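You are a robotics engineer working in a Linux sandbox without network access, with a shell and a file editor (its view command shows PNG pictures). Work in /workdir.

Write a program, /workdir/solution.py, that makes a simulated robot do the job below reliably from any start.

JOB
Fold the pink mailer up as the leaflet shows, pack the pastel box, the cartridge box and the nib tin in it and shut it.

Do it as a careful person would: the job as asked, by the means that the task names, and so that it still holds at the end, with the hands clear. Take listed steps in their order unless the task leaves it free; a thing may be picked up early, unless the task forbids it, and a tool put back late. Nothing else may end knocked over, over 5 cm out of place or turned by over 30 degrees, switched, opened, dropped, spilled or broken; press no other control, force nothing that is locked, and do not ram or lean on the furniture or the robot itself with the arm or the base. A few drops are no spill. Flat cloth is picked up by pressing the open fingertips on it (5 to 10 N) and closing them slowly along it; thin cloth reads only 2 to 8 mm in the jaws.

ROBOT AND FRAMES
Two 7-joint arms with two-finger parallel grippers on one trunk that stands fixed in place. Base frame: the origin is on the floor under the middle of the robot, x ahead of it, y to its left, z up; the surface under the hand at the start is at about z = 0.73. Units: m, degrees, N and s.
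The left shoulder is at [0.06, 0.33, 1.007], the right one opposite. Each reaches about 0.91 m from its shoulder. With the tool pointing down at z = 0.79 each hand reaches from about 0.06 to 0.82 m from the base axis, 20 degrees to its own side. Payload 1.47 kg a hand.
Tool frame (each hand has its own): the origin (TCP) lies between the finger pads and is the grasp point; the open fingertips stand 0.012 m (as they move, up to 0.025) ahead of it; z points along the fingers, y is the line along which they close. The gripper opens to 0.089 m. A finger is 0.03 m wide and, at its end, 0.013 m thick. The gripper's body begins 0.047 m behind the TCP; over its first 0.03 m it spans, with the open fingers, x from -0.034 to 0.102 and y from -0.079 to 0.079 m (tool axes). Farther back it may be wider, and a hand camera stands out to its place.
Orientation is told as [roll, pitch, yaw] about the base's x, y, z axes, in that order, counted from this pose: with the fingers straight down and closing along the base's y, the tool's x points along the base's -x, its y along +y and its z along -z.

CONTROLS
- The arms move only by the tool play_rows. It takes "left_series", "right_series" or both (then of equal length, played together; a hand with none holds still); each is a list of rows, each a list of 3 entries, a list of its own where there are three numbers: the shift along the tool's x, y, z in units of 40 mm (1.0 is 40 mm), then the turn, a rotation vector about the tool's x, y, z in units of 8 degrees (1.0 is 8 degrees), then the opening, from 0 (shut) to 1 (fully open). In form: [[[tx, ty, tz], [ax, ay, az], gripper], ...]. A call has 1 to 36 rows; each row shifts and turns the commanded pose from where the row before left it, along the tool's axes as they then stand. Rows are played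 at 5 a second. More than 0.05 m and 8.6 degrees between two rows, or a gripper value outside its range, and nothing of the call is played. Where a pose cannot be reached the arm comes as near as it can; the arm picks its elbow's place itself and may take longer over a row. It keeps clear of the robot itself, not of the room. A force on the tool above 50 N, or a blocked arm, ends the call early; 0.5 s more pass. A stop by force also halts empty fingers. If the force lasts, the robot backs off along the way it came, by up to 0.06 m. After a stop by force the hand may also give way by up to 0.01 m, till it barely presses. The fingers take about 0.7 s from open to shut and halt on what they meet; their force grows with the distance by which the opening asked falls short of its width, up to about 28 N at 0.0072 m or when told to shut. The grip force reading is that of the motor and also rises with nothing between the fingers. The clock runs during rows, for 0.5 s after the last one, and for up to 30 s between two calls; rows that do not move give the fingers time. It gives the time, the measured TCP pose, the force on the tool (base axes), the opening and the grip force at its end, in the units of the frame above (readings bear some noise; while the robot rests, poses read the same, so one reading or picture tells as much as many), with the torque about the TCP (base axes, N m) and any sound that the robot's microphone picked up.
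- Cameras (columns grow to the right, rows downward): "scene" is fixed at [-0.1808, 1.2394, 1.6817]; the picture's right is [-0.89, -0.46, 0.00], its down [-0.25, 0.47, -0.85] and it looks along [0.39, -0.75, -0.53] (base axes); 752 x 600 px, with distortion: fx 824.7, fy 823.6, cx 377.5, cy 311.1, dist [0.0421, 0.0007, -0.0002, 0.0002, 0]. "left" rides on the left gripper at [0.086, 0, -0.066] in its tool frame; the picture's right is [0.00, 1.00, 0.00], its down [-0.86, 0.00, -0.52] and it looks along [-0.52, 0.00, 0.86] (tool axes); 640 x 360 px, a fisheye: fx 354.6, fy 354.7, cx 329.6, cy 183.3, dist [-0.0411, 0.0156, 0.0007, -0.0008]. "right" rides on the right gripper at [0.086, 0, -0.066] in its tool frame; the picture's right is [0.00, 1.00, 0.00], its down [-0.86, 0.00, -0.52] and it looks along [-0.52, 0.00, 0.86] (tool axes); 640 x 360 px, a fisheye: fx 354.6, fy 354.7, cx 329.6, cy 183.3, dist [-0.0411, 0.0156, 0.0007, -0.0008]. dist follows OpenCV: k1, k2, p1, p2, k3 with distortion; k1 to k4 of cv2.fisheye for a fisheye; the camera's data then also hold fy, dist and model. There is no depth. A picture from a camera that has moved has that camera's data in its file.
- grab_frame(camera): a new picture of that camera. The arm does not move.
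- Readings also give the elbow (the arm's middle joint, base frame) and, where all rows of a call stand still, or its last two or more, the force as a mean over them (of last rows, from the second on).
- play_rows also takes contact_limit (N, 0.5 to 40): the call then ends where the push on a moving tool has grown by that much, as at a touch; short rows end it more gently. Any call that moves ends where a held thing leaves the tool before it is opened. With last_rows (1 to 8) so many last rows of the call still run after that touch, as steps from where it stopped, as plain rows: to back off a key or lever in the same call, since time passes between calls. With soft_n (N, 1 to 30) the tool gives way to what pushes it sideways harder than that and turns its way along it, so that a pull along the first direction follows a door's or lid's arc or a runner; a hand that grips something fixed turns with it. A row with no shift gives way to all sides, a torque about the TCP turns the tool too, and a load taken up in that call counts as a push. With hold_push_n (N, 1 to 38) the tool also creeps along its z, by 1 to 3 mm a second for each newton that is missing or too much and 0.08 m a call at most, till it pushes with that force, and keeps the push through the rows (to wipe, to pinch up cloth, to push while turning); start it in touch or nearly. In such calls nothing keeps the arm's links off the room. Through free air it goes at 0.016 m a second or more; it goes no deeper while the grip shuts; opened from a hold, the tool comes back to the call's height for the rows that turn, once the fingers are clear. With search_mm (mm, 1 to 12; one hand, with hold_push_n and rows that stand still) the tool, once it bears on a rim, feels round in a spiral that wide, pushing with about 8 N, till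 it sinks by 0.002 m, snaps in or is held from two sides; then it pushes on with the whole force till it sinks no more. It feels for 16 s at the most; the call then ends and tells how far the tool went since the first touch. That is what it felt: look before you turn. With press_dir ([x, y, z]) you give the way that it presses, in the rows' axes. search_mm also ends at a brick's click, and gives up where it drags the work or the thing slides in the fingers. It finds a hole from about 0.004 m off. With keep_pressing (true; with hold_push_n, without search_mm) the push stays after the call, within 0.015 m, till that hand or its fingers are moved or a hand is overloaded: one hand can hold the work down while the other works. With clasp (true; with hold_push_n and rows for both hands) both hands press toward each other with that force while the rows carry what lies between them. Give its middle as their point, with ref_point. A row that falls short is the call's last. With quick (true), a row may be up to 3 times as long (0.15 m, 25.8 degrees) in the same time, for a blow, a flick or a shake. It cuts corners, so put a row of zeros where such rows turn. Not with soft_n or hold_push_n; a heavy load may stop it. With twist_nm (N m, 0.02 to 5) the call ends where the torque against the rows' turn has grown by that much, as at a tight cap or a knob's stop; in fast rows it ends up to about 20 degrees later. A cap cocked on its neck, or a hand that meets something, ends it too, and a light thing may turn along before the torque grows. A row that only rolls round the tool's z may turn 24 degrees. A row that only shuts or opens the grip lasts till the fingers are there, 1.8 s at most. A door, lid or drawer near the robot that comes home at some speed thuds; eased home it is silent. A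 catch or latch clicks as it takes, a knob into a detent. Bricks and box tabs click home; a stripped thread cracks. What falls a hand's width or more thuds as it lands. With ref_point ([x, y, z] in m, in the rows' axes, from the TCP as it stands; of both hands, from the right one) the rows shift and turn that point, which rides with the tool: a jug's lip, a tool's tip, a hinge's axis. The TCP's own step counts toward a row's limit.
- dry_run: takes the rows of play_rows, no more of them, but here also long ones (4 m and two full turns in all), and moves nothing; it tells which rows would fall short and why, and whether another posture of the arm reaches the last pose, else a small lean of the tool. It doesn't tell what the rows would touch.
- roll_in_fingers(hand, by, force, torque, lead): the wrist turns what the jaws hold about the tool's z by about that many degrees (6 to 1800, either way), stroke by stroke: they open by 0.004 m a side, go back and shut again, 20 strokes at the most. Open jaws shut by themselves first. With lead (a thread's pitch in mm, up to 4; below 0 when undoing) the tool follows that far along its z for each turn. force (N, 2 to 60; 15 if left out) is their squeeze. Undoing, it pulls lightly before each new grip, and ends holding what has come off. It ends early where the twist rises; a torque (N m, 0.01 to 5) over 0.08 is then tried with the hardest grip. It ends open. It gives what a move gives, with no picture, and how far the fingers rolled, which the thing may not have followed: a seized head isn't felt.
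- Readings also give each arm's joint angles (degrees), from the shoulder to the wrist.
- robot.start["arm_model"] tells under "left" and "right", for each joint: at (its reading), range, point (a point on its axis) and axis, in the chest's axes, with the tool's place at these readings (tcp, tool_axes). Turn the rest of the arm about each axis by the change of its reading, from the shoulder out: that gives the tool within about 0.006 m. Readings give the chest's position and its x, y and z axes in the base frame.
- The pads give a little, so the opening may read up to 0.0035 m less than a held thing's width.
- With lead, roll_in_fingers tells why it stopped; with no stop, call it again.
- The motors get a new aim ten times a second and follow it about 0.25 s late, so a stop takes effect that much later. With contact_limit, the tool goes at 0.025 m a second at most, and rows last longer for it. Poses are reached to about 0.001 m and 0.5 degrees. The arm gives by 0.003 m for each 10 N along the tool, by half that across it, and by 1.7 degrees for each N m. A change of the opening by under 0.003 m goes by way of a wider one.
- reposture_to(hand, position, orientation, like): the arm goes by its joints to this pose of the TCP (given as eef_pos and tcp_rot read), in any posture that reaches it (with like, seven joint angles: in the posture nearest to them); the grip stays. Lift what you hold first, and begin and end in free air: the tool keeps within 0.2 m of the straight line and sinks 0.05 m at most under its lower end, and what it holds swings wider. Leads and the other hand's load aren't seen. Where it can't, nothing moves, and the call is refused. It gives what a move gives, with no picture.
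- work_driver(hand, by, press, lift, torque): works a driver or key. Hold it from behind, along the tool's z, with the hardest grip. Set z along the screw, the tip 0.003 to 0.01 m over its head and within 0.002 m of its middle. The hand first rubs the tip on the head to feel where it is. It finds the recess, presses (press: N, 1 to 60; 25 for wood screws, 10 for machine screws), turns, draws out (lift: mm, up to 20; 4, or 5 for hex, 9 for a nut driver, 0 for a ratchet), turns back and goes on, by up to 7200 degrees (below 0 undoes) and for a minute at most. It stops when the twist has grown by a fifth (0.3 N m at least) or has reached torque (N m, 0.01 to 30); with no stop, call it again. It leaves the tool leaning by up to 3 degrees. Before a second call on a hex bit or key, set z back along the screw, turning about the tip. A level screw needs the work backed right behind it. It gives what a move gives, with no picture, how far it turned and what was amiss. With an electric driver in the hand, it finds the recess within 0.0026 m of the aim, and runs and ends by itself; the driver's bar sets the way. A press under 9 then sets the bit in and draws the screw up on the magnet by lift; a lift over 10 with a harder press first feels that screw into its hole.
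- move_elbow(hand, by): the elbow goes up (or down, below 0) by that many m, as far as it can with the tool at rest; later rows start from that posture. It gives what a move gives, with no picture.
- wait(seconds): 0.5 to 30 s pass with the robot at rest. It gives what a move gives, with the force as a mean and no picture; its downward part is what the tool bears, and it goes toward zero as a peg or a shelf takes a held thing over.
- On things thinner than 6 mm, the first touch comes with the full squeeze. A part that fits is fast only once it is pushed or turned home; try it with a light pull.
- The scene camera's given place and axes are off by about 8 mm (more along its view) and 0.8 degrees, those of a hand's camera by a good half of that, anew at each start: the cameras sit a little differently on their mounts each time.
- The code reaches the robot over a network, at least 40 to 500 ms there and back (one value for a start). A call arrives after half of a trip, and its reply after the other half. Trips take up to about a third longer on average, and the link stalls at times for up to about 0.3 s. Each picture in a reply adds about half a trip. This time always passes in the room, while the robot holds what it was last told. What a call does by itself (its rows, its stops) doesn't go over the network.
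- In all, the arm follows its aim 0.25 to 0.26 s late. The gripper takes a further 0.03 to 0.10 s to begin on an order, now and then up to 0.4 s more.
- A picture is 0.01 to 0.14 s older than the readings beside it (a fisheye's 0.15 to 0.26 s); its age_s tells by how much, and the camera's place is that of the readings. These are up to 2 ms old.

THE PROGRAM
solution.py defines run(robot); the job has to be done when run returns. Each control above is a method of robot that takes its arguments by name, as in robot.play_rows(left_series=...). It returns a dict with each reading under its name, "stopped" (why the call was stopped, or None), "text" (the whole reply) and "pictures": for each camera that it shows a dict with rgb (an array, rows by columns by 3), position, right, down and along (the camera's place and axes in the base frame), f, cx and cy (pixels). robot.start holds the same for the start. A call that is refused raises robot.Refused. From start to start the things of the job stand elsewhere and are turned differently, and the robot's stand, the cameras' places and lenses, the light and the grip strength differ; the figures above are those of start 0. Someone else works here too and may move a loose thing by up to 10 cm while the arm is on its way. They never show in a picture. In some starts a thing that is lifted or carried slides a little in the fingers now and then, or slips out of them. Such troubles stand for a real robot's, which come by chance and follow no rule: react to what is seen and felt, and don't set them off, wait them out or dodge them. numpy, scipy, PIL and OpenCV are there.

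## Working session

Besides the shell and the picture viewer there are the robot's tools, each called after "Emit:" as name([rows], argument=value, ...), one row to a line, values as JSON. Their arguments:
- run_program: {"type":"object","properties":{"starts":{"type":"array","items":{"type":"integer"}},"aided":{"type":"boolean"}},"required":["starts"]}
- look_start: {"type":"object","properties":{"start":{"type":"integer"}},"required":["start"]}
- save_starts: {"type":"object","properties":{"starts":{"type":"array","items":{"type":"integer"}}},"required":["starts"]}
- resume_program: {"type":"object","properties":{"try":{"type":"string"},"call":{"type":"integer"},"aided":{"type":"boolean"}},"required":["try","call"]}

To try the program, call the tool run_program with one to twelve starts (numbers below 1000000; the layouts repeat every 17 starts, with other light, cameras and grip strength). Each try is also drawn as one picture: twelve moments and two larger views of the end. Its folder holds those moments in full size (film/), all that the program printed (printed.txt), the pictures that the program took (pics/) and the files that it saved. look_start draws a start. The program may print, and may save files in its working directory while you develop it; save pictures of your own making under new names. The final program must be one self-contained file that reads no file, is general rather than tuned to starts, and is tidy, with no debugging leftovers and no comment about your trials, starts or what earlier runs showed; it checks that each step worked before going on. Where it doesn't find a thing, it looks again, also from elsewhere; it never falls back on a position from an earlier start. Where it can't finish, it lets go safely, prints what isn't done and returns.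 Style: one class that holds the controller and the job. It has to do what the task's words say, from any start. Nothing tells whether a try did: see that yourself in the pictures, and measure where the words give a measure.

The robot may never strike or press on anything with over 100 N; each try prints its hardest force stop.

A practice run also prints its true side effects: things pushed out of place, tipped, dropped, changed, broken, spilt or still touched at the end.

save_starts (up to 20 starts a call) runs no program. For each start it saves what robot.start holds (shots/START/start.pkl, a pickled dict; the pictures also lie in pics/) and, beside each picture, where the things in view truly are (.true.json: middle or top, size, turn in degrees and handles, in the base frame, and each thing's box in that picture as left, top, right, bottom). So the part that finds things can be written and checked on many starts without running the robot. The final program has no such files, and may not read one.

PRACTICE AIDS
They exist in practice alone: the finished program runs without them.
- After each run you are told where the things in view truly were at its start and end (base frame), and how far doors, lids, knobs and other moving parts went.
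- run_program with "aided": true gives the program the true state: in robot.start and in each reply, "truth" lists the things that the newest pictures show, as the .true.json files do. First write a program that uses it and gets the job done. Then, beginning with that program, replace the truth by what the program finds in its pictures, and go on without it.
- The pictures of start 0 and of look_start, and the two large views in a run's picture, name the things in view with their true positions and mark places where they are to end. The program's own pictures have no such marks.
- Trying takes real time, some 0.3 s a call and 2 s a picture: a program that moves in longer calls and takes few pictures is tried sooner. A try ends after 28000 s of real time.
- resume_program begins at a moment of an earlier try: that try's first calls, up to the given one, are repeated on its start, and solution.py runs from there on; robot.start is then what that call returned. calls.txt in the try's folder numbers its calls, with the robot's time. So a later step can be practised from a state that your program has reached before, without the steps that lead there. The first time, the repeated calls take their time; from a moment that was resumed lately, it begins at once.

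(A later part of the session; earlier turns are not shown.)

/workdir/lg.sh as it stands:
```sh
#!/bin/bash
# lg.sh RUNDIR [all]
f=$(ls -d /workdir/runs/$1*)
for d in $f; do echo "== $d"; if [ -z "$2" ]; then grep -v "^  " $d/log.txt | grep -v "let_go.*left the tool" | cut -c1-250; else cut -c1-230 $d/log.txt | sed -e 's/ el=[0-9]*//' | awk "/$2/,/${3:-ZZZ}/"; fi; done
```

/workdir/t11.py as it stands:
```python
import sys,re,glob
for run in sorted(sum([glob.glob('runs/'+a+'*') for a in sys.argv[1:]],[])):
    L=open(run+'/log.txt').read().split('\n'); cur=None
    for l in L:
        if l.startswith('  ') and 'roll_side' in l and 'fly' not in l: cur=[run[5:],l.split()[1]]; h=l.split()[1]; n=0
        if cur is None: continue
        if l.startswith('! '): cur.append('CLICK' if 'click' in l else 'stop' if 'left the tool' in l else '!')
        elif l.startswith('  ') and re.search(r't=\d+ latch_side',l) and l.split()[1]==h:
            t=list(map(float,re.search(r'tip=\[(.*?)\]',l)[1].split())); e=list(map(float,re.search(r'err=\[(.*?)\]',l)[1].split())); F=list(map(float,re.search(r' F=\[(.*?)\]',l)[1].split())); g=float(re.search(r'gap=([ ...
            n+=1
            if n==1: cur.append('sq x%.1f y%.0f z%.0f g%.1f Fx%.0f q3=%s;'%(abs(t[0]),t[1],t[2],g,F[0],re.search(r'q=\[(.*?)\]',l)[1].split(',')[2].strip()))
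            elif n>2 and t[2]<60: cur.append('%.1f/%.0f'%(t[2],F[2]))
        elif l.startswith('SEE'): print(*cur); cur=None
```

Emit:
run_program(starts=[78,69,70,80,83,81], aided=true)

```text
start 78: the program ran to its end; ended at 914 s after 375 calls; force stops 0; side effects: none; picture: runs/134_start78/film.png
truly, at the start (base frame, m): pink mailer middle [0.561, -0.242, 0.731], turned -81.0 degrees; pastel box middle [0.435, -0.066, 0.739], turned 110.0 degrees; pink mailer inside top [0.565, -0.242, 0.733], turned -81.0 degrees; cartridge box middle [0.487, 0.033, 0.738], turned 105.0 degrees; nib tin middle [0.597, 0.026, 0.738], turned 0.0 degrees; pink mailer right front ear middle [0.504, -0.359, 0.731], turned to -0.0 degrees (shut 90.0, open 0.0); pink mailer right outer wall middle [0.58, -0.357, 0.731], turned to -0.0 degrees (shut 90.0, open 0.0); pink mailer right wall top middle [0.585, -0.387, 0.731], turned to -0.0 degrees (shut 90.0, open 0.0); pink mailer right inner wall middle [0.589, -0.417, 0.731], turned to -0.0 degrees (shut 90.0, open 0.0); pink mailer front wall middle [0.486, -0.255, 0.731], turned to 0.0 degrees (shut 90.0, open 0.0); yellow art marker cap middle [0.479, 0.135, 0.74], turned 102.0 degrees; album spacer middle [0.476, -0.595, 0.747], turned -90.0 degrees; album spacer middle [0.432, -0.595, 0.747], turned -90.0 degrees; blue art marker cap middle [0.457, 0.186, 0.74], turned 102.0 degrees; album spacer middle [0.52, -0.595, 0.747], turned -90.0 degrees; pink mailer right back ear middle [0.652, -0.335, 0.731], turned to 0.0 degrees (shut 90.0, open 0.0)
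truly, at the end (base frame, m): pink mailer middle [0.483, -0.114, 0.731], turned -81.0 degrees; pastel box middle [0.475, -0.118, 0.742], turned -171.0 degrees; pink mailer inside top [0.487, -0.113, 0.733], turned -81.0 degrees; cartridge box middle [0.482, -0.164, 0.741], turned -172.0 degrees; nib tin middle [0.465, -0.073, 0.741], turned 9.0 degrees; pink mailer lid middle [0.484, -0.114, 0.793], turned to 80.5 degrees (shut 90.0, open 0.0); pink mailer tuck flap middle [0.438, -0.121, 0.776], turned to 98.1 degrees (shut 90.0, open 0.0); pink mailer left wall top middle [0.469, -0.03, 0.787], turned to 79.5 degrees (shut 90.0, open 0.0); pink mailer left lid wing middle [0.469, -0.039, 0.774], turned to 93.5 degrees (shut 90.0, open 0.0); pink mailer front wall middle [0.435, -0.122, 0.759], turned to 90.0 degrees (shut 90.0, open 0.0); pink mailer right wall top middle [0.497, -0.198, 0.787], turned to 79.4 degrees (shut 90.0, open 0.0); pink mailer left front ear middle [0.442, -0.034, 0.758], turned to 89.4 degrees (shut 90.0, open 0.0); pink mailer right lid wing middle [0.493, -0.189, 0.774], turned to 93.8 degrees (shut 90.0, open 0.0); pink mailer left inner wall middle [0.47, -0.034, 0.761], turned to 99.6 degrees (shut 90.0, open 0.0); pink mailer left outer wall middle [0.469, -0.027, 0.759], turned to 89.6 degrees (shut 90.0, open 0.0); pink mailer back wall middle [0.531, -0.106, 0.759], turned to 91.3 degrees (shut 90.0, open 0.0)
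truly, parts that move: pink mailer right front ear turns from 90 (shut) to 0 (open) degrees: -0 at the start, -27.9 to 171.8 on the way, 89.4 at the end; pink mailer right outer wall turns from 90 (shut) to 0 (open) degrees: -0 at the start, -0 to 90.5 on the way, 89.6 at the end; pink mailer right wall top turns from 90 (shut) to 0 (open) degrees: -0 at the start, -0 to 83 on the way, 79.4 at the end; pink mailer right inner wall turns from 90 (shut) to 0 (open) degrees: -0 at the start, -0 to 122.9 on the way, 99.8 at the end; pink mailer front wall turns from 90 (shut) to 0 (open) degrees: 0 at the start, 0 to 146.7 on the way, 90 at the end; pink mailer right back ear turns from 90 (shut) to 0 (open) degrees: 0 at the start, -39.8 to 148.1 on the way, 89.4 at the end; pink mailer left front ear turns from 90 (shut) to 0 (open) degrees: -0 at the start, -27.9 to 171.8 on the way, 89.4 at the end; pink mailer left outer wall turns from 90 (shut) to 0 (open) degrees: -0 at the start, -12.2 to 90.5 on the way, 89.6 at the end
FAILED shutting the lid RuntimeError('the lid would not shut')

start 69: the program ran to its end; ended at 1026 s after 407 calls; force stops 0; side effects: none; picture: runs/134_start69/film.png
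truly, at the start (base frame, m): pink mailer middle [0.638, -0.341, 0.731], turned -170.0 degrees; pastel box middle [0.448, 0.005, 0.739], turned 169.0 degrees; pink mailer inside top [0.639, -0.345, 0.733], turned -170.0 degrees; cartridge box middle [0.75, -0.038, 0.738], turned -73.0 degrees; nib tin middle [0.592, -0.019, 0.738], turned -21.0 degrees; yellow art marker cap middle [0.478, 0.136, 0.74], turned 102.0 degrees; teal art marker cap middle [0.57, 0.139, 0.74], turned 82.0 degrees; pink mailer right inner wall middle [0.464, -0.372, 0.731], turned to -0.0 degrees (shut 90.0, open 0.0); pink mailer right wall top middle [0.493, -0.367, 0.731], turned to -0.0 degrees (shut 90.0, open 0.0); pink mailer right front ear middle [0.52, -0.286, 0.731], turned to -0.0 degrees (shut 90.0, open 0.0); blue art marker cap middle [0.457, 0.186, 0.74], turned 102.0 degrees; pink mailer right outer wall middle [0.524, -0.361, 0.731], turned to -0.0 degrees (shut 90.0, open 0.0); orange art marker cap middle [0.586, 0.191, 0.74], turned 89.0 degrees; pink mailer right back ear middle [0.546, -0.434, 0.731], turned to 0.0 degrees (shut 90.0, open 0.0); red art marker cap middle [0.467, 0.247, 0.74], turned 87.0 degrees; pink mailer front wall middle [0.625, -0.266, 0.731], turned to 0.0 degrees (shut 90.0, open 0.0)
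truly, at the end (base frame, m): pink mailer middle [0.483, -0.129, 0.731], turned -85.0 degrees; pastel box middle [0.48, -0.131, 0.742], turned -176.0 degrees; pink mailer inside top [0.487, -0.128, 0.733], turned -85.0 degrees; cartridge box middle [0.476, -0.176, 0.741], turned 4.0 degrees; nib tin middle [0.468, -0.085, 0.741], turned 5.0 degrees; pink mailer lid middle [0.483, -0.129, 0.784], turned to 91.9 degrees (shut 90.0, open 0.0); pink mailer left wall top middle [0.475, -0.044, 0.787], turned to 76.7 degrees (shut 90.0, open 0.0); pink mailer front wall middle [0.431, -0.133, 0.759], turned to 85.1 degrees (shut 90.0, open 0.0); pink mailer tuck flap middle [0.436, -0.133, 0.758], turned to 87.4 degrees (shut 90.0, open 0.0); pink mailer left lid wing middle [0.477, -0.053, 0.764], turned to 93.8 degrees (shut 90.0, open 0.0); pink mailer left front ear middle [0.445, -0.047, 0.759], turned to 89.4 degrees (shut 90.0, open 0.0); pink mailer left inner wall middle [0.475, -0.048, 0.761], turned to 102.4 degrees (shut 90.0, open 0.0); pink mailer right wall top middle [0.49, -0.214, 0.787], turned to 82.9 degrees (shut 90.0, open 0.0); pink mailer left outer wall middle [0.475, -0.041, 0.759], turned to 89.6 degrees (shut 90.0, open 0.0); pink mailer back wall middle [0.531, -0.124, 0.759], turned to 90.9 degrees (shut 90.0, open 0.0); pink mailer right lid wing middle [0.491, -0.204, 0.764], turned to 93.8 degrees (shut 90.0, open 0.0)
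truly, parts that move: pink mailer right inner wall turns from 90 (shut) to 0 (open) degrees: -0 at the start, -0 to 123.9 on the way, 96.3 at the end; pink mailer right wall top turns from 90 (shut) to 0 (open) degrees: -0 at the start, -0.1 to 85.5 on the way, 82.9 at the end; pink mailer right front ear turns from 90 (shut) to 0 (open) degrees: -0 at the start, -35.6 to 167.7 on the way, 89.5 at the end; pink mailer right outer wall turns from 90 (shut) to 0 (open) degrees: -0 at the start, -0 to 90.6 on the way, 89.5 at the end; pink mailer right back ear turns from 90 (shut) to 0 (open) degrees: 0 at the start, -39.2 to 149.1 on the way, 89.4 at the end; pink mailer front wall turns from 90 (shut) to 0 (open) degrees: 0 at the start, -0.2 to 148.5 on the way, 85.1 at the end; pink mailer back wall turns from 90 (shut) to 0 (open) degrees: -0 at the start, -0.2 to 92.9 on the way, 90.9 at the end; pink mailer right lid wing turns from 90 (shut) to 0 (open) degrees: 0 at the start, 0 to 172 on the way, 93.8 at the end
DONE 10

start 70: the program ran to its end; ended at 989 s after 412 calls; force stops 0; side effects: none; picture: runs/134_start70/film.png
truly, at the start (base frame, m): pink mailer middle [0.591, -0.082, 0.731], turned 137.0 degrees; pastel box middle [0.474, 0.207, 0.739], turned 110.0 degrees; pink mailer inside top [0.588, -0.085, 0.733], turned 137.0 degrees; cartridge box middle [0.796, 0.192, 0.738], turned 99.0 degrees; nib tin middle [0.591, 0.153, 0.738], turned 88.0 degrees; orange art marker cap middle [0.586, 0.341, 0.74], turned 89.0 degrees; teal art marker cap middle [0.57, 0.289, 0.74], turned 82.0 degrees; purple art marker cap middle [0.58, 0.392, 0.74], turned 98.0 degrees; yellow art marker cap middle [0.478, 0.286,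 0.74], turned 102.0 degrees; blue art marker cap middle [0.457, 0.336, 0.74], turned 102.0 degrees; red art marker cap middle [0.467, 0.397, 0.74], turned 87.0 degrees; green art marker cap middle [0.579, 0.446, 0.74], turned 80.0 degrees; pink art marker cap middle [0.456, 0.442, 0.74], turned 103.0 degrees; pink mailer right lid wing middle [0.416, -0.126, 0.731], turned to 0.0 degrees (shut 90.0, open 0.0); pink mailer lid middle [0.487, -0.192, 0.731], turned to -0.0 degrees (shut 90.0, open 0.0); pink mailer tuck flap middle [0.438, -0.244, 0.731], turned to -0.0 degrees (shut 90.0, open 0.0)
truly, at the end (base frame, m): pink mailer middle [0.476, -0.024, 0.731], turned -86.0 degrees; pastel box middle [0.472, -0.028, 0.742], turned 3.0 degrees; pink mailer inside top [0.48, -0.024, 0.733], turned -86.0 degrees; cartridge box middle [0.469, -0.074, 0.741], turned -177.0 degrees; nib tin middle [0.461, 0.018, 0.741], turned 3.0 degrees; pink mailer lid middle [0.476, -0.024, 0.784], turned to 91.4 degrees (shut 90.0, open 0.0); pink mailer left wall top middle [0.471, 0.061, 0.787], turned to 78.1 degrees (shut 90.0, open 0.0); pink mailer front wall middle [0.426, -0.027, 0.759], turned to 88.4 degrees (shut 90.0, open 0.0); pink mailer tuck flap middle [0.43, -0.027, 0.758], turned to 88.1 degrees (shut 90.0, open 0.0); pink mailer left lid wing middle [0.472, 0.052, 0.764], turned to 93.6 degrees (shut 90.0, open 0.0); pink mailer left front ear middle [0.442, 0.059, 0.758], turned to 89.4 degrees (shut 90.0, open 0.0); pink mailer left inner wall middle [0.471, 0.057, 0.761], turned to 101.0 degrees (shut 90.0, open 0.0); pink mailer left outer wall middle [0.47, 0.064, 0.759], turned to 89.6 degrees (shut 90.0, open 0.0); pink mailer right wall top middle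 [0.481, -0.109, 0.787], turned to 82.7 degrees (shut 90.0, open 0.0); pink mailer back wall middle [0.524, -0.021, 0.759], turned to 91.4 degrees (shut 90.0, open 0.0); pink mailer right lid wing middle [0.482, -0.099, 0.764], turned to 93.5 degrees (shut 90.0, open 0.0)
truly, parts that move: pink mailer right lid wing turns from 90 (shut) to 0 (open) degrees: 0 at the start, -0.2 to 172 on the way, 93.5 at the end; pink mailer lid turns from 90 (shut) to 0 (open) degrees: -0 at the start, -4.5 to 91.4 on the way, 91.4 at the end; pink mailer tuck flap turns from 90 (shut) to 0 (open) degrees: -0 at the start, -0 to 111.3 on the way, 88.1 at the end; pink mailer right back ear turns from 90 (shut) to 0 (open) degrees: 0 at the start, -36.7 to 148.3 on the way, 89.4 at the end; pink mailer back wall turns from 90 (shut) to 0 (open) degrees: -0 at the start, -0.1 to 92.8 on the way, 91.4 at the end; pink mailer right inner wall turns from 90 (shut) to 0 (open) degrees: -0 at the start, -0 to 123.6 on the way, 96.5 at the end; pink mailer left lid wing turns from 90 (shut) to 0 (open) degrees: 0 at the start, 0 to 172 on the way, 93.6 at the end; pink mailer right wall top turns from 90 (shut) to 0 (open) degrees: -0 at the start, -0 to 86 on the way, 82.7 at the end
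DONE 10

start 80: the program ran to its end; ended at 888 s after 357 calls; force stops 0; side effects: none; picture: runs/134_start80/film.png
truly, at the start (base frame, m): pink mailer middle [0.452, -0.256, 0.731], turned -102.0 degrees; pastel box middle [0.571, 0.018, 0.739], turned -85.0 degrees; pink mailer inside top [0.456, -0.257, 0.733], turned -102.0 degrees; cartridge box middle [0.664, -0.066, 0.738], turned 124.0 degrees; nib tin middle [0.645, 0.115, 0.738], turned -45.0 degrees; pink mailer back wall middle [0.527, -0.272, 0.731], turned to -0.0 degrees (shut 90.0, open 0.0); pink mailer right back ear middle [0.503, -0.375, 0.731], turned to 0.0 degrees (shut 90.0, open 0.0); pink mailer right lid wing middle [0.58, -0.383, 0.731], turned to 0.0 degrees (shut 90.0, open 0.0); pink mailer lid middle [0.6, -0.288, 0.731], turned to -0.0 degrees (shut 90.0, open 0.0); pink mailer right outer wall middle [0.427, -0.369, 0.731], turned to -0.0 degrees (shut 90.0, open 0.0); pink mailer right wall top middle [0.421, -0.399, 0.731], turned to -0.0 degrees (shut 90.0, open 0.0); pink mailer right inner wall middle [0.414, -0.429, 0.731], turned to -0.0 degrees (shut 90.0, open 0.0); pink mailer left back ear middle [0.548, -0.168, 0.731], turned to 0.0 degrees (shut 90.0, open 0.0); pink mailer front wall middle [0.377, -0.24, 0.731], turned to 0.0 degrees (shut 90.0, open 0.0); pink mailer right front ear middle [0.356, -0.344, 0.731], turned to -0.0 degrees (shut 90.0, open 0.0); pink mailer tuck flap middle [0.67, -0.303, 0.731], turned to -0.0 degrees (shut 90.0, open 0.0)
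truly, at the end (base frame, m): pink mailer middle [0.495, -0.128, 0.731], turned -90.0 degrees; pastel box middle [0.489, -0.13, 0.742], turned 180.0 degrees; pink mailer inside top [0.499, -0.128, 0.733], turned -90.0 degrees; cartridge box middle [0.487, -0.177, 0.741], turned 179.0 degrees; nib tin middle [0.485, -0.085, 0.741], turned 0.0 degrees; pink mailer lid middle [0.495, -0.128, 0.784], turned to 91.4 degrees (shut 90.0, open 0.0); pink mailer left wall top middle [0.495, -0.043, 0.787], turned to 77.9 degrees (shut 90.0, open 0.0); pink mailer front wall middle [0.445, -0.128, 0.759], turned to 87.6 degrees (shut 90.0, open 0.0); pink mailer tuck flap middle [0.448, -0.128, 0.758], turned to 88.1 degrees (shut 90.0, open 0.0); pink mailer left lid wing middle [0.496, -0.052, 0.764], turned to 94.1 degrees (shut 90.0, open 0.0); pink mailer left front ear middle [0.466, -0.043, 0.758], turned to 89.4 degrees (shut 90.0, open 0.0); pink mailer left inner wall middle [0.495, -0.046, 0.761], turned to 101.2 degrees (shut 90.0, open 0.0); pink mailer left outer wall middle [0.495, -0.039, 0.759], turned to 89.6 degrees (shut 90.0, open 0.0); pink mailer right wall top middle [0.495, -0.213, 0.787], turned to 78.7 degrees (shut 90.0, open 0.0); pink mailer back wall middle [0.543, -0.128, 0.759], turned to 91.4 degrees (shut 90.0, open 0.0); pink mailer right lid wing middle [0.496, -0.204, 0.764], turned to 93.8 degrees (shut 90.0, open 0.0)
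truly, parts that move: pink mailer back wall turns from 90 (shut) to 0 (open) degrees: -0 at the start, -0 to 91.4 on the way, 91.4 at the end; pink mailer right back ear turns from 90 (shut) to 0 (open) degrees: 0 at the start, -36.1 to 145.6 on the way, 89.4 at the end; pink mailer right lid wing turns from 90 (shut) to 0 (open) degrees: 0 at the start, 0 to 172 on the way, 93.8 at the end; pink mailer lid turns from 90 (shut) to 0 (open) degrees: -0 at the start, -4.4 to 91.4 on the way, 91.4 at the end; pink mailer right outer wall turns from 90 (shut) to 0 (open) degrees: -0 at the start, -0 to 90.5 on the way, 89.6 at the end; pink mailer right wall top turns from 90 (shut) to 0 (open) degrees: -0 at the start, -0 to 81.8 on the way, 78.7 at the end; pink mailer right inner wall turns from 90 (shut) to 0 (open) degrees: -0 at the start, -0 to 125.1 on the way, 100.4 at the end; pink mailer left back ear turns from 90 (shut) to 0 (open) degrees: 0 at the start, -32 to 144.3 on the way, 89.4 at the end
DONE 10

start 83: the program ran to its end; ended at 1024 s after 386 calls; force stops 0; side effects: none; picture: runs/134_start83/film.png
truly, at the start (base frame, m): pink mailer middle [0.474, -0.134, 0.731], turned -18.0 degrees; pastel box middle [0.407, 0.253, 0.739], turned 125.0 degrees; pink mailer inside top [0.475, -0.13, 0.733], turned -18.0 degrees; cartridge box middle [0.408, 0.164, 0.738], turned -15.0 degrees; nib tin middle [0.527, 0.145, 0.738], turned -148.0 degrees; yellow art marker cap middle [0.428, 0.336, 0.74], turned 102.0 degrees; teal art marker cap middle [0.52, 0.339, 0.74], turned 82.0 degrees; blue art marker cap middle [0.407, 0.386, 0.74], turned 102.0 degrees; orange art marker cap middle [0.536, 0.391, 0.74], turned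 89.0 degrees; red art marker cap middle [0.417, 0.447, 0.74], turned 87.0 degrees; purple art marker cap middle [0.53, 0.442, 0.74], turned 98.0 degrees; pink mailer tuck flap middle [0.542, 0.078, 0.731], turned to -0.0 degrees (shut 90.0, open 0.0); pink art marker cap middle [0.406, 0.492, 0.74], turned 103.0 degrees; green art marker cap middle [0.529, 0.496, 0.74], turned 80.0 degrees; pink mailer left lid wing middle [0.428, 0.04, 0.731], turned to 0.0 degrees (shut 90.0, open 0.0); pink mailer front wall middle [0.451, -0.206, 0.731], turned to 0.0 degrees (shut 90.0, open 0.0)
truly, at the end (base frame, m): pink mailer middle [0.492, -0.021, 0.731], turned -87.0 degrees; pastel box middle [0.49, -0.024, 0.742], turned 2.0 degrees; pink mailer inside top [0.496, -0.021, 0.733], turned -87.0 degrees; cartridge box middle [0.486, -0.071, 0.741], turned 2.0 degrees; nib tin middle [0.479, 0.02, 0.741], turned -178.0 degrees; pink mailer lid middle [0.493, -0.021, 0.784], turned to 91.4 degrees (shut 90.0, open 0.0); pink mailer left wall top middle [0.488, 0.064, 0.787], turned to 80.1 degrees (shut 90.0, open 0.0); pink mailer front wall middle [0.443, -0.024, 0.759], turned to 89.1 degrees (shut 90.0, open 0.0); pink mailer tuck flap middle [0.446, -0.023, 0.758], turned to 88.1 degrees (shut 90.0, open 0.0); pink mailer left lid wing middle [0.49, 0.054, 0.764], turned to 94.3 degrees (shut 90.0, open 0.0); pink mailer left front ear middle [0.46, 0.062, 0.758], turned to 89.4 degrees (shut 90.0, open 0.0); pink mailer left inner wall middle [0.489, 0.06, 0.761], turned to 99.0 degrees (shut 90.0, open 0.0); pink mailer left outer wall middle [0.488, 0.067, 0.759], turned to 89.6 degrees (shut 90.0, open 0.0); pink mailer right wall top middle [0.496, -0.106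, 0.787], turned to 80.2 degrees (shut 90.0, open 0.0); pink mailer back wall middle [0.541, -0.019, 0.759], turned to 91.4 degrees (shut 90.0, open 0.0); pink mailer right lid wing middle [0.497, -0.097, 0.764], turned to 94.3 degrees (shut 90.0, open 0.0)
truly, parts that move: pink mailer tuck flap turns from 90 (shut) to 0 (open) degrees: -0 at the start, -0 to 110.2 on the way, 88.1 at the end; pink mailer left lid wing turns from 90 (shut) to 0 (open) degrees: 0 at the start, -0.1 to 172 on the way, 94.3 at the end; pink mailer front wall turns from 90 (shut) to 0 (open) degrees: 0 at the start, -0.1 to 147 on the way, 89.1 at the end; pink mailer left front ear turns from 90 (shut) to 0 (open) degrees: -0 at the start, -28.3 to 172 on the way, 89.4 at the end; pink mailer left outer wall turns from 90 (shut) to 0 (open) degrees: -0 at the start, -12.7 to 90.5 on the way, 89.6 at the end; pink mailer left back ear turns from 90 (shut) to 0 (open) degrees: 0 at the start, -38.5 to 144.1 on the way, 89.4 at the end; pink mailer back wall turns from 90 (shut) to 0 (open) degrees: -0 at the start, -0.1 to 92.9 on the way, 91.4 at the end; pink mailer left wall top turns from 90 (shut) to 0 (open) degrees: -0 at the start, -0.3 to 83.1 on the way, 80.1 at the end
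DONE 10

start 81: the program ran to its end; ended at 964 s after 383 calls; force stops 0; side effects: none; picture: runs/134_start81/film.png
truly, at the start (base frame, m): pink mailer middle [0.56, -0.286, 0.731], turned -166.0 degrees; pastel box middle [0.414, -0.02, 0.739], turned -45.0 degrees; pink mailer inside top [0.561, -0.289, 0.733], turned -166.0 degrees; cartridge box middle [0.725, 0.021, 0.738], turned -134.0 degrees; nib tin middle [0.526, 0.037, 0.738], turned -84.0 degrees; pink mailer right outer wall middle [0.448, -0.313, 0.731], turned to -0.0 degrees (shut 90.0, open 0.0); pink mailer right wall top middle [0.418, -0.321, 0.731], turned to -0.0 degrees (shut 90.0, open 0.0); pink mailer right back ear middle [0.475, -0.384, 0.731], turned to 0.0 degrees (shut 90.0, open 0.0); pink mailer right inner wall middle [0.389, -0.328, 0.731], turned to -0.0 degrees (shut 90.0, open 0.0); pink mailer right front ear middle [0.439, -0.238, 0.731], turned to -0.0 degrees (shut 90.0, open 0.0); yellow art marker cap middle [0.428, 0.186, 0.74], turned 102.0 degrees; teal art marker cap middle [0.52, 0.189, 0.74], turned 82.0 degrees; pink mailer back wall middle [0.579, -0.36, 0.731], turned to -0.0 degrees (shut 90.0, open 0.0); pink mailer front wall middle [0.542, -0.212, 0.731], turned to 0.0 degrees (shut 90.0, open 0.0); pink mailer right lid wing middle [0.503, -0.456, 0.731], turned to 0.0 degrees (shut 90.0, open 0.0); blue art marker cap middle [0.407, 0.236, 0.74], turned 102.0 degrees
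truly, at the end (base frame, m): pink mailer middle [0.494, -0.086, 0.731], turned -90.0 degrees; pastel box middle [0.492, -0.088, 0.742], turned 0.0 degrees; pink mailer inside top [0.498, -0.086, 0.733], turned -90.0 degrees; cartridge box middle [0.485, -0.134, 0.741], turned 0.0 degrees; nib tin middle [0.483, -0.042, 0.741], turned 179.0 degrees; pink mailer lid middle [0.494, -0.086, 0.784], turned to 91.4 degrees (shut 90.0, open 0.0); pink mailer left wall top middle [0.494, 0.0, 0.787], turned to 74.4 degrees (shut 90.0, open 0.0); pink mailer front wall middle [0.445, -0.086, 0.759], turned to 89.1 degrees (shut 90.0, open 0.0); pink mailer tuck flap middle [0.448, -0.086, 0.758], turned to 88.1 degrees (shut 90.0, open 0.0); pink mailer left lid wing middle [0.495, -0.01, 0.764], turned to 94.0 degrees (shut 90.0, open 0.0); pink mailer left inner wall middle [0.494, -0.004, 0.762], turned to 104.6 degrees (shut 90.0, open 0.0); pink mailer left front ear middle [0.466, -0.001, 0.758], turned to 89.4 degrees (shut 90.0, open 0.0); pink mailer left outer wall middle [0.494, 0.003, 0.759], turned to 89.7 degrees (shut 90.0, open 0.0); pink mailer right wall top middle [0.495, -0.171, 0.787], turned to 79.6 degrees (shut 90.0, open 0.0); pink mailer back wall middle [0.543, -0.085, 0.759], turned to 91.3 degrees (shut 90.0, open 0.0); pink mailer right lid wing middle [0.496, -0.161, 0.764], turned to 94.2 degrees (shut 90.0, open 0.0)
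truly, parts that move: pink mailer right outer wall turns from 90 (shut) to 0 (open) degrees: -0 at the start, -0 to 90.5 on the way, 89.6 at the end; pink mailer right wall top turns from 90 (shut) to 0 (open) degrees: -0 at the start, -0 to 82.7 on the way, 79.6 at the end; pink mailer right back ear turns from 90 (shut) to 0 (open) degrees: 0 at the start, -39.4 to 146.5 on the way, 89.4 at the end; pink mailer right inner wall turns from 90 (shut) to 0 (open) degrees: -0 at the start, -0 to 123.1 on the way, 99.5 at the end; pink mailer right front ear turns from 90 (shut) to 0 (open) degrees: -0 at the start, -27.9 to 172 on the way, 89.4 at the end; pink mailer back wall turns from 90 (shut) to 0 (open) degrees: -0 at the start, -0 to 92.9 on the way, 91.3 at the end; pink mailer front wall turns from 90 (shut) to 0 (open) degrees: 0 at the start, -0.1 to 146.8 on the way, 89.1 at the end; pink mailer right lid wing turns from 90 (shut) to 0 (open) degrees: 0 at the start, 0 to 172 on the way, 94.2 at the end
DONE 10
```

```bash
cd /workdir; python t10.py 134 | grep -v "set_down:7.*tip=\[9" | cut -c1-170 | grep -v "let_go\|^         "; python t11.py 134; ./lg.sh 134_start78 'MARK after fold_lid' | grep -v "fly:40\|hold:\|pick:" | cut -c1-200 | sed -e 's/ q=\[[^]]*\]//' | tail -50
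```

```text
runs/134_start69
   ALL car [19.4 -7.7 12. ] yaw 0 tilt 1;
   349 cartridge x 19.3 y -6.8 yaw -0.2  span -0.8 39.4 like 0.96  true 19.4 -7.7 yaw 0.5 z 742
   ALL pas [ 1.9  1.4 12. ] yaw -1 tilt 0; car [46.5 -6.4 12. ] yaw -1 tilt 0;
   366 pastel x 1.5 y 2.4 yaw 0.0  span -23.5 26.5 like 0.95  true 1.9 1.4 yaw -0.5 z 742
   ALL pas [ 0.9  1.5 12. ] yaw -1 tilt 0; car [46.6 -5.4 11. ] yaw 0 tilt 0; nib [-44.7  -6.8  11. ] yaw 0 tilt 0;
   383 nib x -46.1 y -5.9 yaw 3.7  span -66.0 -26.2 like 0.86  true -44.7 -6.8 yaw 0.5 z 741
runs/134_start70
   ALL car [19.9 -7.2 12. ] yaw -1 tilt 0;
   329 cartridge x 20.4 y -4.4 yaw -0.3  span 0.3 40.6 like 0.95  true 19.9 -7.2 yaw -0.5 z 742
   ALL pas [ 3.1 -1.4 12. ] yaw -1 tilt 0; car [48.9 -6.5 11. ] yaw -1 tilt 0;
   346 pastel x 3.9 y 1.2 yaw -0.4  span -21.4 29.1 like 0.94  true 3.1 -1.4 yaw -0.5 z 742
   ALL pas [ 3.1 -1.4 12. ] yaw -1 tilt 0; car [48.9 -6.5 12. ] yaw -1 tilt 0;
   356 nib x -291.2 y 183.4 yaw 35.8  span -323.3 -259.0 like 0.89  true -289.2 179.5 yaw 37.5 z 738
   ALL pas [ 3.1 -1.4 12. ] yaw -1 tilt 0; car [49.  -5.5 11. ] yaw -1 tilt 0;
   370 nib x -245.2 y -1.3 yaw 36.5  span -277.5 -212.9 like 0.92  true -244.1 -2.7 yaw 34.5 z 738
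   ALL pas [ 3.2 -0.4 12. ] yaw 0 tilt 0; car [48.  -5.4 11. ] yaw 0 tilt 0; nib [-43.3  -9.4  11. ] yaw 0 tilt 0;
   391 nib x -43.9 y -5.2 yaw 4.5  span -64.2 -23.6 like 0.83  true -43.3 -9.4 yaw 0.5 z 741
runs/134_start78
   ALL car [20.6 -4.9 12. ] yaw -0 tilt 0;
   323 cartridge x 20.8 y -3.3 yaw -0.7  span 0.5 41.2 like 0.94  true 20.5 -4.9 yaw -0.2 z 742
   ALL pas [ 2.3 -5.3 12. ] yaw 1 tilt 0; car [48.8 -5.  11. ] yaw -0 tilt 0;
   339 pastel x 1.6 y -4.7 yaw 2.6  span -25.1 28.4 like 0.93  true 2.3 -5.3 yaw 0.8 z 742
   ALL pas [ 1.3 -5.2 12. ] yaw 1 tilt 0; car [48.8 -5.  11. ] yaw -0 tilt 0; nib [-44.7  -8.6  11. ] yaw -0 tilt 0;
   356 nib x -45.4 y -5.9 yaw 5.6  span -66.2 -24.6 like 0.79  true -44.7 -8.6 yaw -0.2 z 741
      !  Traceback (most recent call last):
runs/134_start80
   ALL car [20.2 -5.5 12. ] yaw 0 tilt 0;
   293 cartridge x 21.2 y -3.4 yaw -0.3  span 1.0 41.3 like 0.92  true 20.2 -5.6 yaw 0.2 z 742
   ALL pas [ 2.2 -3.9 12. ] yaw -1 tilt 0; car [49.2 -3.9 11. ] yaw 0 tilt 0;
   309 pastel x 2.9 y -2.3 yaw -0.1  span -22.1 28.0 like 0.93  true 2.2 -4.0 yaw -0.8 z 742
   ALL pas [ 2.2 -3.9 12. ] yaw -1 tilt 0; car [49.2 -3.9 11. ] yaw 0 tilt 0; nib [-43.8  -6.9  11. ] yaw 0 tilt 0;
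   334 nib x -43.4 y -5.0 yaw 4.8  span -63.9 -23.0 like 0.83  true -43.8 -6.9 yaw 0.2 z 741
runs/134_start81
   ALL car [19.8 -7.4 12. ] yaw 0 tilt 0;
   324 cartridge x 20.6 y -4.9 yaw 0.4  span 0.4 40.8 like 0.94  true 19.8 -7.4 yaw 0.4 z 742
   ALL pas [ 1.5  1.1 12. ] yaw 0 tilt 0; car [48.7 -5.7 11. ] yaw 0 tilt 0;
   341 pastel x 2.4 y 3.4 yaw -0.4  span -22.9 27.7 like 0.94  true 1.6 1.1 yaw 0.4 z 742
   ALL pas [ 1.5  1.1 12. ] yaw 0 tilt 0; car [47.7 -5.7 11. ] yaw 0 tilt 0; nib [-44.2  -8.   11. ] yaw -1 tilt 0;
   358 nib x -43.9 y -6.4 yaw 4.6  span -64.2 -23.5 like 0.85  true -44.2 -8.0 yaw -0.6 z 741
runs/134_start83
   ALL car [20.2 -6.7 12. ] yaw 0 tilt 0;
   329 cartridge x 20.1 y -5.6 yaw 1.0  span -0.4 40.6 like 0.95  true 20.2 -6.6 yaw 0.3 z 742
   ALL pas [ 3.3  0.5 12. ] yaw 0 tilt 0; car [50.2 -5.1 11. ] yaw 0 tilt 0;
   346 pastel x 3.8 y 3.0 yaw 0.3  span -21.4 29.0 like 0.94  true 3.3 0.6 yaw 0.3 z 742
   ALL pas [ 3.3  0.5 12. ] yaw 0 tilt 0; car [50.2 -5.1 11. ] yaw 0 tilt 0; nib [-41.9  -8.9  11. ] yaw 0 tilt 0;
   363 nib x -42.8 y -7.2 yaw 4.6  span -63.1 -22.4 like 0.85  true -41.8 -8.9 yaw 0.3 z 741
134_start69 l sq x84.0 y26 z29 g10.6 Fx1 q3=-57; 21.5/17 CLICK 20.8/20
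134_start69 r sq x84.3 y27 z29 g10.6 Fx-2 q3=-69; 22.6/21 CLICK 19.8/2 19.9/26
134_start70 l sq x84.4 y27 z29 g11.6 Fx5 q3=-60; CLICK 20.2/17
134_start70 r sq x85.2 y28 z29 g9.6 Fx-2 q3=-56; 20.9/17 CLICK 19.8/21
134_start78 l sq x84.2 y25 z27 g9.1 Fx2 q3=28; 24.3/20 23.9/26 22.8/30 22.1/34 21.5/36 CLICK 21.2/38
134_start78 r sq x85.3 y28 z30 g9.4 Fx-2 q3=-68; stop 24.0/1 CLICK 20.6/2 20.1/20
134_start80 l sq x83.0 y26 z28 g12.1 Fx3 q3=20; 22.9/16 21.4/20 20.7/24 CLICK 20.2/30
134_start80 r sq x84.1 y28 z29 g12.8 Fx-3 q3=-61; 20.4/17 CLICK 19.9/23
134_start81 l sq x85.2 y27 z29 g9.3 Fx1 q3=20; 22.8/16 22.1/21 21.6/26 21.1/29 20.5/32 CLICK 20.0/34
134_start81 r sq x85.3 y28 z29 g9.4 Fx-2 q3=-59; 20.8/18 CLICK 19.8/23
134_start83 l sq x84.3 y28 z28 g9.2 Fx2 q3=-50; 21.4/18 20.8/21 20.0/24 CLICK 19.2/30
134_start83 r sq x85.5 y28 z30 g11.4 Fx-1 q3=-54; 21.8/16 CLICK 20.3/18
  319 l t=798 set_down:755<stow:798 tip=[ 20.3 -14.3  12.5] err=[-0.1 -0.6  0.9] F=[ 0.7 -0.   0. ] gap=39.3 oF=[-0.4 -0.4 19.4]
  320 l t=800 set_down:761<stow:798 tip=[ 20.2 -16.8  26.5] err=[-0.2  0.   0.4] F=[-0.6  0.3  0.4] gap=46.4 oF=[-0.8 -1.3 19.2]
  321 l t=801 leave_box:804<stow:799 tip=[ 20.  -79.9 110.8] err=[-0.3  0.2  0.8] F=[-0.3  0.2 -0.6] gap=46.4 oF=[-0.6 -1.2 19.4]
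ALL car [20.6 -4.9 12. ] yaw -0 tilt 0;
THING 323 cartridge box packed_at:811<pack_thing:1371 [ 479.6 -139.1    7.5] 0.94 ([0.478, -0.139, 0.742], -172.0, 0)
  331 l t=824 stow:797<pack_thing:1370 tip=[-29.2 -16.   35.7] err=[ 0.3 -0.7 -0.4] F=[-0.7  0.2 -1.1] gap=50.0 oF=[ 1.3 -1.3 18.8]
INHAND 332 pastel box off [ 8.5 -0.2 -3.6] yaw 0 tilt 17
  333 l t=825 trim:425<set_down:751 tip=[-29.1 -16.1  36. ] err=[ 0.4 -0.7  0. ] F=[-0.2 -0.2 -0.4] gap=50.0 oF=[ 1.  -1.3 19.3]
  334 l t=826 set_down:755<stow:798 tip=[-29.2 -16.6  25.3] err=[ 0.3 -1.2  0.3] F=[-0.6 -0.3 -0.5] gap=50.0 oF=[ 0.4 -1.5 19. ]
  335 l t=829 set_down:757<stow:798 tip=[  2.7 -15.5  25.9] err=[ 0.7 -0.2  0.9] F=[ 0.5  0.4 -1.2] gap=50.0 oF=[ 0.9 -1.  19.3]
  336 l t=831 set_down:761<stow:798 tip=[  1.8 -19.   40.5] err=[-0.2 -0.5  0.8] F=[-0.3 -0.2  0.3] gap=56.0 oF=[ 0.2 -0.1 19.4]
  337 l t=833 leave_box:804<stow:799 tip=[  2.2 -81.2 110.5] err=[ 0.2 -1.2  0.5] F=[-1.2 -0.6  0.4] gap=56.0 oF=[ 0.4 -0.9 18.9]
ALL pas [ 2.3 -5.3 12. ] yaw 1 tilt 0; car [48.8 -5.  11. ] yaw -0 tilt 0;
THING 339 pastel box packed_at:811<pack_thing:1371 [ 475.5 -120.3   10.8] 0.93 ([0.475, -0.121, 0.742], -171.0, 0)
  347 l t=855 stow:797<pack_thing:1370 tip=[-45.3 -16.2  35.2] err=[ 0.6 -1.   1. ] F=[ 0.9 -0.6  0.1] gap=36.0 oF=[ 0.1 -1.4 19. ]
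INHAND 348 nib tin off [ 4.1 -0.4 -2.8] yaw 0 tilt 0
  349 l t=857 trim:425<set_down:751 tip=[-45.4 -15.9  35. ] err=[ 0.6 -0.7  0.8] F=[-0.   0.1 -0.5] gap=36.0 oF=[ 0.6 -0.9 19.1]
  350 l t=858 trim:425<set_down:751 tip=[-45.9 -15.1  34.1] err=[ 0.7 -0.7  0.7] F=[-0.4  0.3  0.1] gap=36.0 oF=[ 0.2  0.1 18.9]
  351 l t=859 set_down:755<stow:798 tip=[-46.3 -14.9  25.3] err=[ 0.3 -0.5  0.4] F=[ 0.7 -0.5 -1.5] gap=36.0 oF=[ 0.6 -1.  19.2]
  352 l t=860 set_down:757<stow:798 tip=[-44.3 -14.2  25.7] err=[0.7 0.2 0.8] F=[ 0.3  0.2 -0.7] gap=36.0 oF=[ 0.  -1.2 19.2]
  353 l t=862 set_down:761<stow:798 tip=[-44.8 -17.2  39.9] err=[0.3 0.2 0.7] F=[-0.1  0.   0.2] gap=42.1 oF=[ 1.  -0.6 18.9]
  354 l t=864 leave_box:804<stow:799 tip=[-44.6 -80.6 110.1] err=[ 0.5 -0.7  0.1] F=[ 0.9 -0.1 -0.3] gap=42.1 oF=[ 0.2 -1.4 18.8]
ALL pas [ 1.3 -5.2 12. ] yaw 1 tilt 0; car [48.8 -5.  11. ] yaw -0 tilt 0; nib [-44.7  -8.6  11. ] yaw -0 tilt 0;
THING 356 nib tin packed_at:811<pack_thing:1371 [467.6 -73.9  13.8] 0.79 ([0.465, -0.075, 0.741], 8.0, 0)
MARK after pack [] call 357 t 868.2 wall 989
  359 l t=876 make_way:415<limber:419 tip=[-553.8   -1.   280.3] err=[ 0.  -0.5  0.2] F=[-0.5  0.2  0.4] gap=88.9 oF=[-0.  -0.1 18.1]
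SEE 361 l shut:1391 [ 481.7 -116.1  -81.4] err [-0.8 -1.2 -0.4] q=0.93/0.3 fw=83/82 bw=88/88 l=-3/-1 t=55/56 rfe=95/90 rbe=85/89 row=87/90 rwt=86/79 riw=97/100 rwi=90/94 lfe=92/ lbe=82/ low=89/ lwt=84
  363 l t=888 shut_lid:1239<shut:1392 tip=[-24.7 -19.  103.9] err=[-0.2  0.9  0.9] F=[0.3 0.9 2.5] gap=62.0 oF=[ 0.4 -0.5 18.1]
  364 l t=891 shut_lid:1241<shut:1392 tip=[-24.2 -17.8  84.6] err=[ 0.7 -1.6 -1.3] F=[-0.7 -4.3  2.9] gap=45.1 oF=[ 0.6 -0.4 17.8]
  365 l t=893 shut_lid:1242<shut:1392 tip=[-24.3 -21.7  66.7] err=[ 0.7 -0.5 -1.7] F=[ 0.9 -3.9  3.6] gap=45.4 oF=[ 0.5  0.3 17.8]
  366 l t=895 shut_lid:1243<shut:1392 tip=[-24.5 -27.7  66.7] err=[0.1 6.8 4.6] F=[-1.3  2.7  9.3] gap=63.2 oF=[ 0.5 -0.4 18.4]
  367 l t=899 shut_lid:1249<shut:1392 tip=[-24.1 -20.6  54. ] err=[ 0.6 -0.5 -0.9] F=[-0.4 -4.6  3.2] gap=63.5 oF=[ 0.9  0.1 17.7]
  368 l t=901 shut_lid:1250<shut:1392 tip=[-26.1 -31.6 135.5] err=[-1.4 -0.1 -2.1] F=[-0.5  0.5 -0.4] gap=61.7 oF=[-0.3  0.3 18.2]
!  369 right let_go:996<shut:1393 stopped in row 6 (right hand): the held thing left the tool; the commanded pose is now the measured one
  369 r t=903 let_go:996<shut:1393 tip=[100.4  -0.5  59.4] err=[0. 0. 0.] F=[ 1.4 -0.8  1.4] gap=55.8 oF=[ 0.3 -0.8 -0.1]
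  370 r t=905 let_go:996<shut:1393 tip=[132.   -4.3 143. ] err=[-1.6 -1.5 -2.8] F=[-0.1 -0.5 -0.4] gap=55.8 oF=[-0.3 -0.1 -0.5]
SEE 372 r shut:1394 [ 482.6 -114.4  -80.9] err [ 0.3 -0.8 -0.1] q=0.95/0.3 fw=88/90 bw=90/91 l=106/80 t=88/98 rfe=91/ rbe=84/ row=89/ rwt=82/79 riw=97/ rwi=94/94 lfe=96/89 lbe=86/ low=87/90 lwt=84/80 
!  Traceback (most recent call last):
  File "solution.py", line 1551, in go
    _,f,*a=S[s.stage]; f(*a); s.stage+=1; s.mark('after %s %s'%(f.__name__,a))
                       ~^^^^
  File "solution.py", line 1397, in shut
    require(down and self.folds['lid'] > 80, 'the lid would not shut')
    ~~~~~~~^^^^^^^^^^^^^^^^^^^^^^^^^^^^^^^^^^^^^^^^^^^^^^^^^^^^^^^^^^^
  File "solution.py", line 66, in require
    raise RuntimeError(trouble)
RuntimeError: the lid would not shut

  374 l t=911 withdraw:1413 tip=[-20.4 -58.9 235.9] err=[-0.1  0.4  0.7] F=[ 0.   0.8 -0.1] gap=75.8 oF=[ 0.7 -0.3 -0.3]
  375 r t=914 withdraw:1413 tip=[138.6 -73.8 291.2] err=[-1.  -0.6 -2.7] F=[ 1.1 -0.6 -0.9] gap=88.6 oF=[-0.1  0.9 -0.6]
```

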